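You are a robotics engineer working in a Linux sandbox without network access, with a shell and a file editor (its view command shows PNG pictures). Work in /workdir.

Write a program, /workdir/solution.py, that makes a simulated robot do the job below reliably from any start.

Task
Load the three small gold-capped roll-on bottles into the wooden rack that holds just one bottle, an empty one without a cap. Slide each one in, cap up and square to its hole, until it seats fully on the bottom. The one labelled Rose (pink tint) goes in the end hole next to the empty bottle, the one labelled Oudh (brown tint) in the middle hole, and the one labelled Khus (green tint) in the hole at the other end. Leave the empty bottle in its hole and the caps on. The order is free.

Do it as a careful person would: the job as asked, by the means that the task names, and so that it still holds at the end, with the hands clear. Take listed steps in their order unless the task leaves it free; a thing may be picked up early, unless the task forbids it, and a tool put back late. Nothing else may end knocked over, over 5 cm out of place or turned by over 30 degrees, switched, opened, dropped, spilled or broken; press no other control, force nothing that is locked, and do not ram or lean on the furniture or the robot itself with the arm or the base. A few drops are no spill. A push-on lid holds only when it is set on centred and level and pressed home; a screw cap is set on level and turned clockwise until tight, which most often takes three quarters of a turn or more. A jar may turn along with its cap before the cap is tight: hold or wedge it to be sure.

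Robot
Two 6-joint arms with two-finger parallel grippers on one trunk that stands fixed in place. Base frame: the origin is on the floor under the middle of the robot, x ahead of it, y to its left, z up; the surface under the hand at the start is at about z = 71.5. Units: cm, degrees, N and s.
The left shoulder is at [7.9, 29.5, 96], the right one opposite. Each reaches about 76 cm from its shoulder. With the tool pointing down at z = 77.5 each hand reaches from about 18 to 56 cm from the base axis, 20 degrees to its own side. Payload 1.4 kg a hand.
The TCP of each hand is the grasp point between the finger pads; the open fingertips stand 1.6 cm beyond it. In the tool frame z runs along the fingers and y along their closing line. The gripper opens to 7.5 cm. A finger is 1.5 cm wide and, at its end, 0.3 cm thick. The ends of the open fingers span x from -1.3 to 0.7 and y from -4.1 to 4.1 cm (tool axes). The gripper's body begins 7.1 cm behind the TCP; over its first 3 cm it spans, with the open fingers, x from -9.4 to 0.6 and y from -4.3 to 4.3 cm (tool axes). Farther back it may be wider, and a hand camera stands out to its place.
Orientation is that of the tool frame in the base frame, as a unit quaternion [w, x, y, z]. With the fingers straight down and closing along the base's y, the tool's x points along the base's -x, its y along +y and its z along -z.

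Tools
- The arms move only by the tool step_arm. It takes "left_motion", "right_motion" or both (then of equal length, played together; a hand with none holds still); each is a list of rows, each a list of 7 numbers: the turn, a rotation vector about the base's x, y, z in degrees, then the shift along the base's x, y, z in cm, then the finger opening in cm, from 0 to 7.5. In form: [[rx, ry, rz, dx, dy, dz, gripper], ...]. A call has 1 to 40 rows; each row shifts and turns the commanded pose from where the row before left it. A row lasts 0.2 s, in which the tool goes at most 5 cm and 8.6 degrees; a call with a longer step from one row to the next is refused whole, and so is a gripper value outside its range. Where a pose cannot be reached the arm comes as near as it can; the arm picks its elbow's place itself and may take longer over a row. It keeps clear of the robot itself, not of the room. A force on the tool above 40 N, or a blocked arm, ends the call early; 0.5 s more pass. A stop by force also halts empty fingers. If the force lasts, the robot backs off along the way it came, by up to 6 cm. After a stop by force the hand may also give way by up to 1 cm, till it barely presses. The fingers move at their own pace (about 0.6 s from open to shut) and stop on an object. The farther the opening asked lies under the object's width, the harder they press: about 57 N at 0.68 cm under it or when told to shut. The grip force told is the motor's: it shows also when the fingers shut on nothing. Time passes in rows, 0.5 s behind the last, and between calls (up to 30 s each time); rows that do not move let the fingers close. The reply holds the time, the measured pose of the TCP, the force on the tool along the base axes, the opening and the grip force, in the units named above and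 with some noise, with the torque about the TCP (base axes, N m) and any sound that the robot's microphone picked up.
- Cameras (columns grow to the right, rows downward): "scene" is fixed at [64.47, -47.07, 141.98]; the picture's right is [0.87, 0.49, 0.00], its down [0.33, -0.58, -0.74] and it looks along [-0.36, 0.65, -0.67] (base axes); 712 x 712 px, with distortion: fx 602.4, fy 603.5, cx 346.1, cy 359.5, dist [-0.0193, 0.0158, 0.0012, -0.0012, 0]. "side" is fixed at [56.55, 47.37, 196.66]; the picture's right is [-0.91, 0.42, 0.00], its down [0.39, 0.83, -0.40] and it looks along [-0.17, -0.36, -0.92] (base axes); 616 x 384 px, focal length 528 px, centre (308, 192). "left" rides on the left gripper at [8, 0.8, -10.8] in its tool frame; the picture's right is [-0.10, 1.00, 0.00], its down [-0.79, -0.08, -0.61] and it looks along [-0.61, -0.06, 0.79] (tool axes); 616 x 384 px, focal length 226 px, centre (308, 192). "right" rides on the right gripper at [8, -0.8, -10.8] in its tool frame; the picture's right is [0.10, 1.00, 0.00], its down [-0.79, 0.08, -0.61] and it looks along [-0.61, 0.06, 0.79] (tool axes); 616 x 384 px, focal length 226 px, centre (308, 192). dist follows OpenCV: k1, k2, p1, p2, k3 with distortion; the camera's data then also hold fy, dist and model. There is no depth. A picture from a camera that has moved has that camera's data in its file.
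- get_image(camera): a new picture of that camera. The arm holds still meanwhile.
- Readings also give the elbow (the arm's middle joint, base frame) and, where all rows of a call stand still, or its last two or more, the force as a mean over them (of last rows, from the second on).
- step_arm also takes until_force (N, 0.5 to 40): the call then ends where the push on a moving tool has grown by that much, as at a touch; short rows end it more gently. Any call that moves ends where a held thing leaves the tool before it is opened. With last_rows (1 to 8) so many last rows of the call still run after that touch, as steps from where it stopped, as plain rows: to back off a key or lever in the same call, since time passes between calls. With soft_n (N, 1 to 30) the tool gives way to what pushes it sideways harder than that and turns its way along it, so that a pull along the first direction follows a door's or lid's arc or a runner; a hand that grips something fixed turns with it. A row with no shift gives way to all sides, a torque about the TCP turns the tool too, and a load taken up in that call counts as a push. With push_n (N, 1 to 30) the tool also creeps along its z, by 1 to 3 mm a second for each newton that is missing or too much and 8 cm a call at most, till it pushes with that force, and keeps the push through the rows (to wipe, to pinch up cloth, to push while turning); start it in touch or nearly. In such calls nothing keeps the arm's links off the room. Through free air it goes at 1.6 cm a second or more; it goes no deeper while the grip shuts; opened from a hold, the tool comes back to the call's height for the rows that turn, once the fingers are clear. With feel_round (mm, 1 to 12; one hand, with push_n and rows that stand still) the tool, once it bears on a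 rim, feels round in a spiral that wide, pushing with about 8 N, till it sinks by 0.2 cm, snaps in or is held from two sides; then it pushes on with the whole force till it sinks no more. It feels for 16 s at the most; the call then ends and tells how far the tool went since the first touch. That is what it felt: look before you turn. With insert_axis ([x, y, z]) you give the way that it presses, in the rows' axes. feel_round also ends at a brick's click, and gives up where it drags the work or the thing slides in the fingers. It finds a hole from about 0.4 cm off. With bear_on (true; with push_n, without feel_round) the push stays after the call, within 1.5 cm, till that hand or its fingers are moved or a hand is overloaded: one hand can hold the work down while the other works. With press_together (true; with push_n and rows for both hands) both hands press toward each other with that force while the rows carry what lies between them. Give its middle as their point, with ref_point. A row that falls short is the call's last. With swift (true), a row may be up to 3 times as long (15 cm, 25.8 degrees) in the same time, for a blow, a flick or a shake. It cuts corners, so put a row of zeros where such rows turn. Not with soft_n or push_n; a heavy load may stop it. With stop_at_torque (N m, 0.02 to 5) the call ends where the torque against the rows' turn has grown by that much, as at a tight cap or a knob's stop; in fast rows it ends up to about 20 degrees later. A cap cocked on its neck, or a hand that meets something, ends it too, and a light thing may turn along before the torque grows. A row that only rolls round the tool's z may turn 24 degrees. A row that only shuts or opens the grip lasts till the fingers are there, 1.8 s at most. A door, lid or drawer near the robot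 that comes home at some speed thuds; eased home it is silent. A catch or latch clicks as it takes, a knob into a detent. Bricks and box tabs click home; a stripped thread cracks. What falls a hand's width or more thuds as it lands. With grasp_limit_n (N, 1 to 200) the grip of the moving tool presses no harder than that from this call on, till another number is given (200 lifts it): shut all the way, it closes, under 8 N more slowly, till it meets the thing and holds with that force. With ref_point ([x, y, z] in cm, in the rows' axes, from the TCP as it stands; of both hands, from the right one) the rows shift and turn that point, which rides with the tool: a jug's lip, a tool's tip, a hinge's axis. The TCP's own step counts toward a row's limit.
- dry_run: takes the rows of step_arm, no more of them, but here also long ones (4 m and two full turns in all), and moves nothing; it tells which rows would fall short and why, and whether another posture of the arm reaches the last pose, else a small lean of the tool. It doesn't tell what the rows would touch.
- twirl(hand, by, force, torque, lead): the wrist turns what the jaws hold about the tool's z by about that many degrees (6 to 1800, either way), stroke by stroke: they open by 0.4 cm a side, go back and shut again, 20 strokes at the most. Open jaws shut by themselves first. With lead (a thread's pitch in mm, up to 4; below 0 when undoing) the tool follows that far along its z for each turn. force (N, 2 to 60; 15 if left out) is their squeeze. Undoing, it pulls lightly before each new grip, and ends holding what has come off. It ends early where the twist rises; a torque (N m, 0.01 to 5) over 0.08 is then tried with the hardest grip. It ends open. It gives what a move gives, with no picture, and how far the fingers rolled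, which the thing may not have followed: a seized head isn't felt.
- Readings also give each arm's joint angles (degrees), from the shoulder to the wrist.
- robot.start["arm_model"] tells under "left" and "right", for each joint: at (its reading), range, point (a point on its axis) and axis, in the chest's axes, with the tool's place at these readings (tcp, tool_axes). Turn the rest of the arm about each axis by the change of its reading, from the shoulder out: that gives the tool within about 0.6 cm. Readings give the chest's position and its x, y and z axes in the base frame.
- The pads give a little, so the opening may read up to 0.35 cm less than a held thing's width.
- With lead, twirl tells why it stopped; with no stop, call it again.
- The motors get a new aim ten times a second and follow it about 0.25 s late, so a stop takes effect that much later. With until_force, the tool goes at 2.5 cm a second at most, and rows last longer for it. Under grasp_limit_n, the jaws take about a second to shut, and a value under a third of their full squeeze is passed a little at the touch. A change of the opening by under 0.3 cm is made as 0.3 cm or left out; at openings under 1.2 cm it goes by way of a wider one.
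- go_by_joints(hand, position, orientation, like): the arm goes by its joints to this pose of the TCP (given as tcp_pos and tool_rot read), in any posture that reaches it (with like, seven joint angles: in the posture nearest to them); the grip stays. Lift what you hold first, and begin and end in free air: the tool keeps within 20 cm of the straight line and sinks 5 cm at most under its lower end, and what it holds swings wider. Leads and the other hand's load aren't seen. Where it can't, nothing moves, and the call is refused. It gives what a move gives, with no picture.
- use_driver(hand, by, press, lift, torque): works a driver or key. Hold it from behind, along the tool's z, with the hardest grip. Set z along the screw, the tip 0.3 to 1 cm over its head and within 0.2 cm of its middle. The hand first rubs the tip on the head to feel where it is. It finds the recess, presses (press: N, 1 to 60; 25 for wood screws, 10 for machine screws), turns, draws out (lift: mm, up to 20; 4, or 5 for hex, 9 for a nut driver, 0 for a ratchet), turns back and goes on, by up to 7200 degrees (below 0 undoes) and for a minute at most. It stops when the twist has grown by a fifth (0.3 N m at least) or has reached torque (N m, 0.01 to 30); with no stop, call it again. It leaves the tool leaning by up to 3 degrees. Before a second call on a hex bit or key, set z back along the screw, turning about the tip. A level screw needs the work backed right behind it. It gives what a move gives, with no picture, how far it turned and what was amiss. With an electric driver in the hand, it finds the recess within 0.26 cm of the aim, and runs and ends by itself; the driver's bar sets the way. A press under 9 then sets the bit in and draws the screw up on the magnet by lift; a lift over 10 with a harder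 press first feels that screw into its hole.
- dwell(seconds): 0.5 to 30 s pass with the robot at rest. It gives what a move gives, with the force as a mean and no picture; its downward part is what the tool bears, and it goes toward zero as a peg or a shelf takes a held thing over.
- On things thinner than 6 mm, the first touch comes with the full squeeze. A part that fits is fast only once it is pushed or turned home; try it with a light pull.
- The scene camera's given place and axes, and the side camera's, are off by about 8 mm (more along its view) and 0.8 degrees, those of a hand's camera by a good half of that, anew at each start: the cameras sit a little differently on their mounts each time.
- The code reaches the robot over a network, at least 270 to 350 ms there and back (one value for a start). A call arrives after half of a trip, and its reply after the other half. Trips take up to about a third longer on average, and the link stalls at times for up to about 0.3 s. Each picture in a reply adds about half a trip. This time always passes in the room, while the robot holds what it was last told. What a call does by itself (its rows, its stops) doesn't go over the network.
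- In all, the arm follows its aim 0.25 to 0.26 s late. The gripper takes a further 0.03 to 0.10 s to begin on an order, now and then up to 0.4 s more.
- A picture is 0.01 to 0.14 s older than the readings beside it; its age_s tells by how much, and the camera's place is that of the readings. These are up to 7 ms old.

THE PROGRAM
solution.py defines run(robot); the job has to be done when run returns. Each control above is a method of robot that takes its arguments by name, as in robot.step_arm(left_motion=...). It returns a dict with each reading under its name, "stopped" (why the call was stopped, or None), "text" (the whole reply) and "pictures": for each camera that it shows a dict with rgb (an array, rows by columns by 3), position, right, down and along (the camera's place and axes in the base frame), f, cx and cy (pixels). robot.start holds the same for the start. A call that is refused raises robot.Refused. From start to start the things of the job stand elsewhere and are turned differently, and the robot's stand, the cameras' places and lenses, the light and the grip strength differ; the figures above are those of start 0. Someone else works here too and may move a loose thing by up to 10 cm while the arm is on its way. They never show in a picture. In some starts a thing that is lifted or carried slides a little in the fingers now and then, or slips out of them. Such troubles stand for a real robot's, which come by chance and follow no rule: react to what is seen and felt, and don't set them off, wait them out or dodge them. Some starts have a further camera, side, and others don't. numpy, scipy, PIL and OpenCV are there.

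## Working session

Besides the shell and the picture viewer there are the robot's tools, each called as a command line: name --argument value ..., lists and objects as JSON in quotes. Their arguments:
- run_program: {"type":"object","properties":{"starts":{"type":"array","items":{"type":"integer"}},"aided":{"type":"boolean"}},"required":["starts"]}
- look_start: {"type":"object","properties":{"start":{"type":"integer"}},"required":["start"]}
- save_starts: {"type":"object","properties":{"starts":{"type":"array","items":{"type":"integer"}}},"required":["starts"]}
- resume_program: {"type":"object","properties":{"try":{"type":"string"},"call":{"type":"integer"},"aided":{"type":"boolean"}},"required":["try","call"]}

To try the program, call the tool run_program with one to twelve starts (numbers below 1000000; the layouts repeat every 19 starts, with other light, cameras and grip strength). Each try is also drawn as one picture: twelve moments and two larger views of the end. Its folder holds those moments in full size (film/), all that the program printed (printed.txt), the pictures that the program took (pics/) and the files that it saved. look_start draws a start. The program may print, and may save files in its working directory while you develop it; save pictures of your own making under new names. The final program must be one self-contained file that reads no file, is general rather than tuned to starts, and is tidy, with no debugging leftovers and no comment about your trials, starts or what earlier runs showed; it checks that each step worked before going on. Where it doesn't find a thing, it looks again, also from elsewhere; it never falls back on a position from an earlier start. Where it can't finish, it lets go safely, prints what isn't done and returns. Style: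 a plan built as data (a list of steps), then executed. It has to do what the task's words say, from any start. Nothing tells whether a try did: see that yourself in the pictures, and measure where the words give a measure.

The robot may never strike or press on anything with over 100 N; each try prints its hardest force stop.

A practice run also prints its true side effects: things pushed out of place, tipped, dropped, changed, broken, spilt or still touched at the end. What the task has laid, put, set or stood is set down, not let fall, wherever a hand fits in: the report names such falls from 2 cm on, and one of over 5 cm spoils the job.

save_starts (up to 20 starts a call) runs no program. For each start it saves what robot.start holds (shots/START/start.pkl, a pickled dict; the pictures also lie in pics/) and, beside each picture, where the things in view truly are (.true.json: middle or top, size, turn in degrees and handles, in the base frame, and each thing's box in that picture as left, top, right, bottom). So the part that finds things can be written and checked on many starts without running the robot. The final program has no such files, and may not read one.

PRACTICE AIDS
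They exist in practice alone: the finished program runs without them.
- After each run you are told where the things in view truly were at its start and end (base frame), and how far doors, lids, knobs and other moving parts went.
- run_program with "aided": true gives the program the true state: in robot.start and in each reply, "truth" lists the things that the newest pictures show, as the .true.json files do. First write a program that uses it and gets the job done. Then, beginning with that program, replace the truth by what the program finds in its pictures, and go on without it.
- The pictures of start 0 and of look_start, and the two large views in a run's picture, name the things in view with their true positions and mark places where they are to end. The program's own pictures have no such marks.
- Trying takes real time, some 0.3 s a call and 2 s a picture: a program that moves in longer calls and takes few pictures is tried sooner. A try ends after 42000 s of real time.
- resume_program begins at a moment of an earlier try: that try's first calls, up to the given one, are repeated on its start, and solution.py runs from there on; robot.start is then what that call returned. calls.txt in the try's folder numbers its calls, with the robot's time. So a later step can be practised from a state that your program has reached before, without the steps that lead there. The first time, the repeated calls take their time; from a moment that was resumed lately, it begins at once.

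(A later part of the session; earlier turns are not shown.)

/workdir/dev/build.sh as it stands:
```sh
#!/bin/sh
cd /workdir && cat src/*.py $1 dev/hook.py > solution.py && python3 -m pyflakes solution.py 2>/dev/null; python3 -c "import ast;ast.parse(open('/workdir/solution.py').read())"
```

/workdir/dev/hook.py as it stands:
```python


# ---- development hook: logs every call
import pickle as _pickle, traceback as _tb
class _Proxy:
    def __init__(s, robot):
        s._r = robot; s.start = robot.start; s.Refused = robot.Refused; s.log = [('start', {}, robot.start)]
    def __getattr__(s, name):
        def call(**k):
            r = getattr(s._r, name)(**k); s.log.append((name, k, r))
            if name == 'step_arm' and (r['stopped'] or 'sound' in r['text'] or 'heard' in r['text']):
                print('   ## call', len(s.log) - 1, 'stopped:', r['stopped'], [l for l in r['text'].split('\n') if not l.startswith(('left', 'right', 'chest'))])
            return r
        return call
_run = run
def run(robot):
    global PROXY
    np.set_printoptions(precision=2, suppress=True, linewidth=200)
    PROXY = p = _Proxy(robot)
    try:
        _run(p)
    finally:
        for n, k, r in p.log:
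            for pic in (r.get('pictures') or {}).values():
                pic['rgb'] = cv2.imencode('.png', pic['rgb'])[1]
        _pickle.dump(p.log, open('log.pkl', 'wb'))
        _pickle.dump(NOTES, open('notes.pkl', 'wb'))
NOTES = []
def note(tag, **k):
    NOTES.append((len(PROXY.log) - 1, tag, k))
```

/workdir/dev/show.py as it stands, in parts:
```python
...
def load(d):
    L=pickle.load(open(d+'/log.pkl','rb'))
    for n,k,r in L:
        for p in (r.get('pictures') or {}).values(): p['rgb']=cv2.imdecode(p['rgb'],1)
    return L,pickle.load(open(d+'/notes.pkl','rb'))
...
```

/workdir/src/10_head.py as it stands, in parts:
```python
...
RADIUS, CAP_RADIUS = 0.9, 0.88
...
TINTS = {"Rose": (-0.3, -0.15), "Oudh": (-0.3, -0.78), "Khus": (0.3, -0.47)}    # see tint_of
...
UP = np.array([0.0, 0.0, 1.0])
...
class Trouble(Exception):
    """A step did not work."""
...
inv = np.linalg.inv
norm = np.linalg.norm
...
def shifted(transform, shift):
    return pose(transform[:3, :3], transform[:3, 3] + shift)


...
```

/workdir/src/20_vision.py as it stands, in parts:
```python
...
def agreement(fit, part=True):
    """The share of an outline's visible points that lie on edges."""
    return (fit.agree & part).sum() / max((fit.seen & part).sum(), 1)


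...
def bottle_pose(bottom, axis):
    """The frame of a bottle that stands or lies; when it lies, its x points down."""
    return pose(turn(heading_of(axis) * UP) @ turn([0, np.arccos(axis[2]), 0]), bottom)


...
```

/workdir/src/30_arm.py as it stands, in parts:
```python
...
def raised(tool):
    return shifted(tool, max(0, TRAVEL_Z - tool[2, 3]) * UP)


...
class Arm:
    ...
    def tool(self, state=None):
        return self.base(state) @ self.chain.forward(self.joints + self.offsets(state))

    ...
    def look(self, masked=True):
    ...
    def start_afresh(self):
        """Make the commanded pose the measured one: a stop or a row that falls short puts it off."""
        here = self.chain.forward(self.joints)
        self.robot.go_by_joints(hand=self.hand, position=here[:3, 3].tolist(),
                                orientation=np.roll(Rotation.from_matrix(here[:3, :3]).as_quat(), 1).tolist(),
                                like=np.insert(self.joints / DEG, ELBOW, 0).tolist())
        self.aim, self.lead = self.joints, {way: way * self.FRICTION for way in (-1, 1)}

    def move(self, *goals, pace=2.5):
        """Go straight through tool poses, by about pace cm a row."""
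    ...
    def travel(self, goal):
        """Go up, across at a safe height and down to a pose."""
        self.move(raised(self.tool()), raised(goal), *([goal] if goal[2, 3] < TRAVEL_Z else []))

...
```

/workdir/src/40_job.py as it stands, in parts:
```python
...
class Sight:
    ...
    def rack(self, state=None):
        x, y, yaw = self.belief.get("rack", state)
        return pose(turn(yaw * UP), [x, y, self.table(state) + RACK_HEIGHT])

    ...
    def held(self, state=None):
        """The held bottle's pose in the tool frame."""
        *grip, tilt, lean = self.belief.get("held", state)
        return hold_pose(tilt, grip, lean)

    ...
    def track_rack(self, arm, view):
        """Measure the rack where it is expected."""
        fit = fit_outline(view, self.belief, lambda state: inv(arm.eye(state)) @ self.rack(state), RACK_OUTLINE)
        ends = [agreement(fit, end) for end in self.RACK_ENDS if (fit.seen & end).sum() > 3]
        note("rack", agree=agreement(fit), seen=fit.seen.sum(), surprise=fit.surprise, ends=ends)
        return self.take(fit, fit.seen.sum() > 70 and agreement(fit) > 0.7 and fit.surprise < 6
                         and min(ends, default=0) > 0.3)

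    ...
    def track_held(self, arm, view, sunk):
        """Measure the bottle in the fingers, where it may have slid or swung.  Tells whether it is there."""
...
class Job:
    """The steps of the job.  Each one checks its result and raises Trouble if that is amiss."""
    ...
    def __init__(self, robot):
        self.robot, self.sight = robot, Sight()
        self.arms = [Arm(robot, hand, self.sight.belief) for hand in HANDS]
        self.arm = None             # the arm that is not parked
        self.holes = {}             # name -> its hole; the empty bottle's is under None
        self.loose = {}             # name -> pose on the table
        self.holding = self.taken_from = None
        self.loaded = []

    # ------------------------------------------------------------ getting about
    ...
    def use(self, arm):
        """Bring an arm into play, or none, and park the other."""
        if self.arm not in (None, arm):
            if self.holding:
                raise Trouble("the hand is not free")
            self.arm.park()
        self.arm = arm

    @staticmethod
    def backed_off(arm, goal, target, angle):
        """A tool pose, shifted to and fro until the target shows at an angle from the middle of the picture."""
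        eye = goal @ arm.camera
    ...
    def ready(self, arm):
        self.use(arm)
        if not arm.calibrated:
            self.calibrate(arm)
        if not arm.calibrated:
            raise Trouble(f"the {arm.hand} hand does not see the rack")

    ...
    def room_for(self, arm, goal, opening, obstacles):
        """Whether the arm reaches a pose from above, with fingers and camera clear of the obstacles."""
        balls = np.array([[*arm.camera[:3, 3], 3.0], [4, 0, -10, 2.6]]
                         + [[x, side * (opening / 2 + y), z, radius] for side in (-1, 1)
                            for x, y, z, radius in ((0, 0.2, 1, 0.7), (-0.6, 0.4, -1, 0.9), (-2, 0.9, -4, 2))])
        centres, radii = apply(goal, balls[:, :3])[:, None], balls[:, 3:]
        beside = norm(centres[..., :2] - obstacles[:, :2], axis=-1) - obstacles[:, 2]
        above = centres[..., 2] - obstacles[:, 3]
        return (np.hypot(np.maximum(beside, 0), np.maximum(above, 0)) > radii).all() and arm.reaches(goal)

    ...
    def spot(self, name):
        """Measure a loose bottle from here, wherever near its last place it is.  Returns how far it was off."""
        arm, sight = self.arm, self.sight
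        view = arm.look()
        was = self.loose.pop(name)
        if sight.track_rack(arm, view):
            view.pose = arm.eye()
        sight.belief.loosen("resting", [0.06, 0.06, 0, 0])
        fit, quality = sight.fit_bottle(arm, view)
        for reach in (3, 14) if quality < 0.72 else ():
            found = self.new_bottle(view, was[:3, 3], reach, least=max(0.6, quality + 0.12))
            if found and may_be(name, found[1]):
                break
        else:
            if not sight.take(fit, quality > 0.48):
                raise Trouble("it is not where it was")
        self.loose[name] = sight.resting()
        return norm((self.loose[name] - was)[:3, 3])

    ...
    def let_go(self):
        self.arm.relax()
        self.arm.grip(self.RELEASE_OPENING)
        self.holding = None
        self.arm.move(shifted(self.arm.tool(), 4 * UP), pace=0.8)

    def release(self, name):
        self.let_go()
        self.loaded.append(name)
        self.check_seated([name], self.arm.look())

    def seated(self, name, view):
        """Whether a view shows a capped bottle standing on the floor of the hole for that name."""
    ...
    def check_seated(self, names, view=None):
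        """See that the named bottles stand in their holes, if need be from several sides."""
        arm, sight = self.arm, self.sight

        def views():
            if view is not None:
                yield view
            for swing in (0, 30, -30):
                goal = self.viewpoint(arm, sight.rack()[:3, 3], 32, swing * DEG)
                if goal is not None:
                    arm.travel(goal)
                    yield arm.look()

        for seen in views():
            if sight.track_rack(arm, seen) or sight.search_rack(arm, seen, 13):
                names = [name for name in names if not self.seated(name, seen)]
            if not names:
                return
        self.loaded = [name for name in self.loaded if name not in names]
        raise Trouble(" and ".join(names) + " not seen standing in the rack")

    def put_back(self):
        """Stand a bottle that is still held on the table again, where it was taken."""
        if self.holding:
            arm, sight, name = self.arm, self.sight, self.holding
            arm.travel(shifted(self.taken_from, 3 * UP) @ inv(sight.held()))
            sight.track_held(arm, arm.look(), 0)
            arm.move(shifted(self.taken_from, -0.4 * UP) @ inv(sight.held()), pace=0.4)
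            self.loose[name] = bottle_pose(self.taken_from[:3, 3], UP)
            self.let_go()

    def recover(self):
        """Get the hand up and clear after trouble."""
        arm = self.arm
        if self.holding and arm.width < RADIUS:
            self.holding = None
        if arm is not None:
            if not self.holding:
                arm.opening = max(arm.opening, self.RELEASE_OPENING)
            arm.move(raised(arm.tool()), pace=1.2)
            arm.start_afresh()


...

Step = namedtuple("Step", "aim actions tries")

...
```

```bash
cd /workdir && ls runs | sed 's/_start.*//' | uniq -c | tr '\n' ';'; echo; for r in runs/0{05,06,07,08,09,10,12,13,14}_*; do [ -f $r/notes.pkl ] && python3 - $r <<'E'
import sys,pickle
N=pickle.load(open(sys.argv[1]+'/notes.pkl','rb'))
s=[(i,round(float(k['slide']),2)) for i,t,k in N if t=='slid']
if s: print(sys.argv[1][5:],s)
E
done; cat dev/p11.py
```

```text
      1 002;      1 003;      4 004;      2 005;      1 006;      5 007;      8 008;      1 009;      8 010;      3 011;     12 012;      4 013;     10 014;
008_start17 [(99, 0.5)]
008_start5 [(33, 0.9), (35, 0.25)]
008_start9 [(78, 1.75)]
010_start22 [(96, 1.15), (130, 0.7)]
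010_start26 [(93, 0.9)]
010_start5 [(129, 1.75)]
010_start7 [(72, 1.25)]
012_start33 [(79, 1.6), (120, 0.25)]
012_start37 [(84, 0.25)]
013_start7 [(228, 2.5)]
013_start9 [(141, 0.85)]
014_start42 [(157, 2.65), (274, 1.65)]
014_start53 [(116, 0.15)]
014_start57 [(53, 1.0)]
014_start61 [(254, 0.3)]


# dev: inject troubles to exercise the recovery code
_carry, _pick, _insert, _watch = carry_out, Job.pick, Job.insert, Job.watch
SEEN = set()
RNG = np.random.default_rng()
def once(k):
    if k in SEEN: return False
    SEEN.add(k); return True
def pick(self, name):
    if name == "Khus" and once("a"):
        d = RNG.uniform(4, 10) * direction(RNG.uniform(0, 6.3)); print("  inject bottle offset", d)
        self.loose[name] = shifted(self.loose[name], d)
    if name == "Rose" and once("d"):
        d = RNG.uniform(1, 4) * direction(RNG.uniform(1.5, 4.5)); print("  inject bottle offset", d)
        self.loose[name] = shifted(self.loose[name], d)
    _pick(self, name)
    if name == "Oudh" and once("b"):
        print("  inject slip")
        self.robot.step_arm(**{self.arm.hand + "_motion": [[0] * 6 + [2.6]]})
        self.robot.step_arm(**{self.arm.hand + "_motion": [[0, 0, 0, 0, 0, 2, 2.6]] * 2})
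        self.robot.step_arm(**{self.arm.hand + "_motion": [[0] * 6 + [0]]})
        self.arm.aim, _ = self.arm.chain.solve(shifted(self.arm.chain.forward(self.arm.aim), 4 * UP), self.arm.aim)
        self.arm.send([self.arm.aim])
def insert(self, name):
    if name in ("Khus", "Rose") and once("c" + name):
        d = RNG.uniform(3, 10) * direction(RNG.uniform(-1.5, 1.5) if name == "Khus" else RNG.uniform(0, 6.3)); print("  inject rack offset", d)
        self.sight.belief.mean[self.sight.belief.slots["rack"]] += [d[0], d[1], RNG.uniform(-.2, .2)]
    _insert(self, name)
Job.pick, Job.insert = pick, insertTraceback (most recent call last):
  File "<stdin>", line 3, in <module>
KeyError: 'slide'
Traceback (most recent call last):
  File "<stdin>", line 3, in <module>
KeyError: 'slide'
Traceback (most recent call last):
  File "<stdin>", line 3, in <module>
KeyError: 'slide'
Traceback (most recent call last):
  File "<stdin>", line 3, in <module>
KeyError: 'slide'
Traceback (most recent call last):
  File "<stdin>", line 3, in <module>
KeyError: 'slide'
Traceback (most recent call last):
  File "<stdin>", line 3, in <module>
KeyError: 'slide'
```

```bash
cd /workdir && cp -r src old/src4 && python3 - <<'E'
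import re
p='src/40_job.py'; s=open(p).read()
def rep(a,b):
    global s
    assert s.count(a)==1,(s.count(a),a)
    s=s.replace(a,b)
rep("fit.seen.sum() > 70 and agreement(fit) > 0.7","fit.seen.sum() > 45 and agreement(fit) > 0.7")
rep("""        balls = np.array([[*arm.camera[:3, 3], 3.0], [4, 0, -10, 2.6]]
""","""        balls = np.array([[8.6, 0, -11.6, 3.7], [4, 0, -10, 2.6]]
""")
rep('''        """Get the hand up and clear after trouble."""
        arm = self.arm
        if self.holding and arm.width < RADIUS:
            self.holding = None
        if arm is not None:
            if not self.holding:
                arm.opening = max(arm.opening, self.RELEASE_OPENING)
            arm.move(raised(arm.tool()), pace=1.2)
            arm.start_afresh()
''','''        """Get the hand up and clear after trouble.  A bottle that has slipped out may have dropped into its hole."""
        arm, slipped = self.arm, None
        if arm is None:
            return
        if arm.width < RADIUS:
            slipped, self.holding = self.holding, None
        if not self.holding:
            arm.opening = max(arm.opening, self.RELEASE_OPENING)
        arm.move(raised(arm.tool()), pace=1.2)
        arm.start_afresh()
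        if slipped:
            self.check_seated([slipped])
''')
rep('''        self.let_go()
        self.loaded.append(name)
        self.check_seated([name], self.arm.look())
''','''        self.let_go()
        self.check_seated([name], self.arm.look())
''')
rep('''        """See that the named bottles stand in their holes, if need be from several sides."""
        arm, sight = self.arm, self.sight
''','''        """See that the named bottles stand in their holes, if need be from several sides.  Then they are loaded."""
        arm, sight, names = self.arm, self.sight, set(names)
        self.loaded -= names
''')
rep('''                names = [name for name in names if not self.seated(name, seen)]
            if not names:
                return
        self.loaded = [name for name in self.loaded if name not in names]
        raise Trouble(" and ".join(names) + " not seen standing in the rack")
''','''                self.loaded |= {name for name in sorted(names - self.loaded) if self.seated(name, seen)}
            if names <= self.loaded:
                return
        raise Trouble(" and ".join(sorted(names - self.loaded)) + " not seen standing in the rack")
''')
rep("        self.loaded = []\n","        self.loaded = set()\n")
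rep('''        if self.holding:
            arm, sight, name = self.arm, self.sight, self.holding
            arm.travel(shifted(self.taken_from, 3 * UP) @ inv(sight.held()))
            sight.track_held(arm, arm.look(), 0)
            arm.move(shifted(self.taken_from, -0.4 * UP) @ inv(sight.held()), pace=0.4)
            self.loose[name] = bottle_pose(self.taken_from[:3, 3], UP)
            self.let_go()
''','''        arm, sight = self.arm, self.sight
        arm.travel(shifted(self.taken_from, 3 * UP) @ inv(sight.held()))
        sight.track_held(arm, arm.look(), 0)
        arm.move(shifted(self.taken_from, -0.4 * UP) @ inv(sight.held()), pace=0.4)
        self.loose[self.holding] = bottle_pose(self.taken_from[:3, 3], UP)
        self.let_go()
''')
i=s.index('Step = namedtuple')
s=s[:i]+'''Step = namedtuple("Step", "aim actions tries needed", defaults=[lambda: True])


def survey_plan(job):
    return [Step("clear the view", [job.park_both], 2),
            Step("find the rack", [job.find_rack], 2),
            Step("find the bottles", [job.find_bottles], 2)]


def loading_plan(job):
    """Load the bottles, the nearest to the rack first, and go round once more for any that is left."""
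    def distance(name):
        return norm(job.loose[name][:3, 3] - job.sight.rack()[:3, 3]) if name in job.loose else np.inf

    plan = []
    for name in sorted(TINTS, key=distance):
        plan += [Step(f"load {name}", [partial(action, name) for action in (job.pick, job.insert, job.release)], 4,
                      lambda name=name: name not in job.loaded),
                 Step(f"put {name} back", [job.put_back], 2, lambda: job.holding)]
    return 2 * (plan + [Step("check the rack", [job.check_rack], 2, lambda: not job.checked)])


def attempt(job, aim, actions):
    try:
        for action in actions:
            action()
    except (Trouble, job.robot.Refused) as trouble:
        print(f"{aim}: {trouble}")
        note("trouble", text=str(trouble))
        return False
    return True


def carry_out(job, step):
    for _ in range(step.tries):
        if not step.needed() or attempt(job, step.aim, step.actions):
            return True
        attempt(job, "back off", [job.recover])
    return False


def run(robot):
    job = Job(robot)
    if all(carry_out(job, step) for step in survey_plan(job)):
        for step in loading_plan(job):
            carry_out(job, step)
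    carry_out(job, Step("clear the hands", [partial(job.use, None)], 2))
    undone = [name for name in TINTS if name not in job.loaded]
    print("Not loaded: " + ", ".join(undone) if undone else "All three bottles are seated.")
'''
rep('''    def put_back(self):''','''    def check_rack(self):
        """Look at all three holes again, now that the hand has been near them."""
        if self.arm is None:
            self.ready(max(self.arms, key=lambda arm: arm.calibrated))
        self.check_seated(TINTS)
        self.checked = True

    def put_back(self):''')
rep("        self.loaded = set()\n","        self.loaded, self.checked = set(), False\n")
open(p,'w').write(s)
E
dev/build.sh
```

```text
(no output)
```

```bash
cd /workdir && sed -i 's/Step("check the rack", \[job.check_rack\], 2,/Step("check the rack", [job.check_rack], 1,/' src/40_job.py && dev/build.sh && echo ok
```

```text
ok
```

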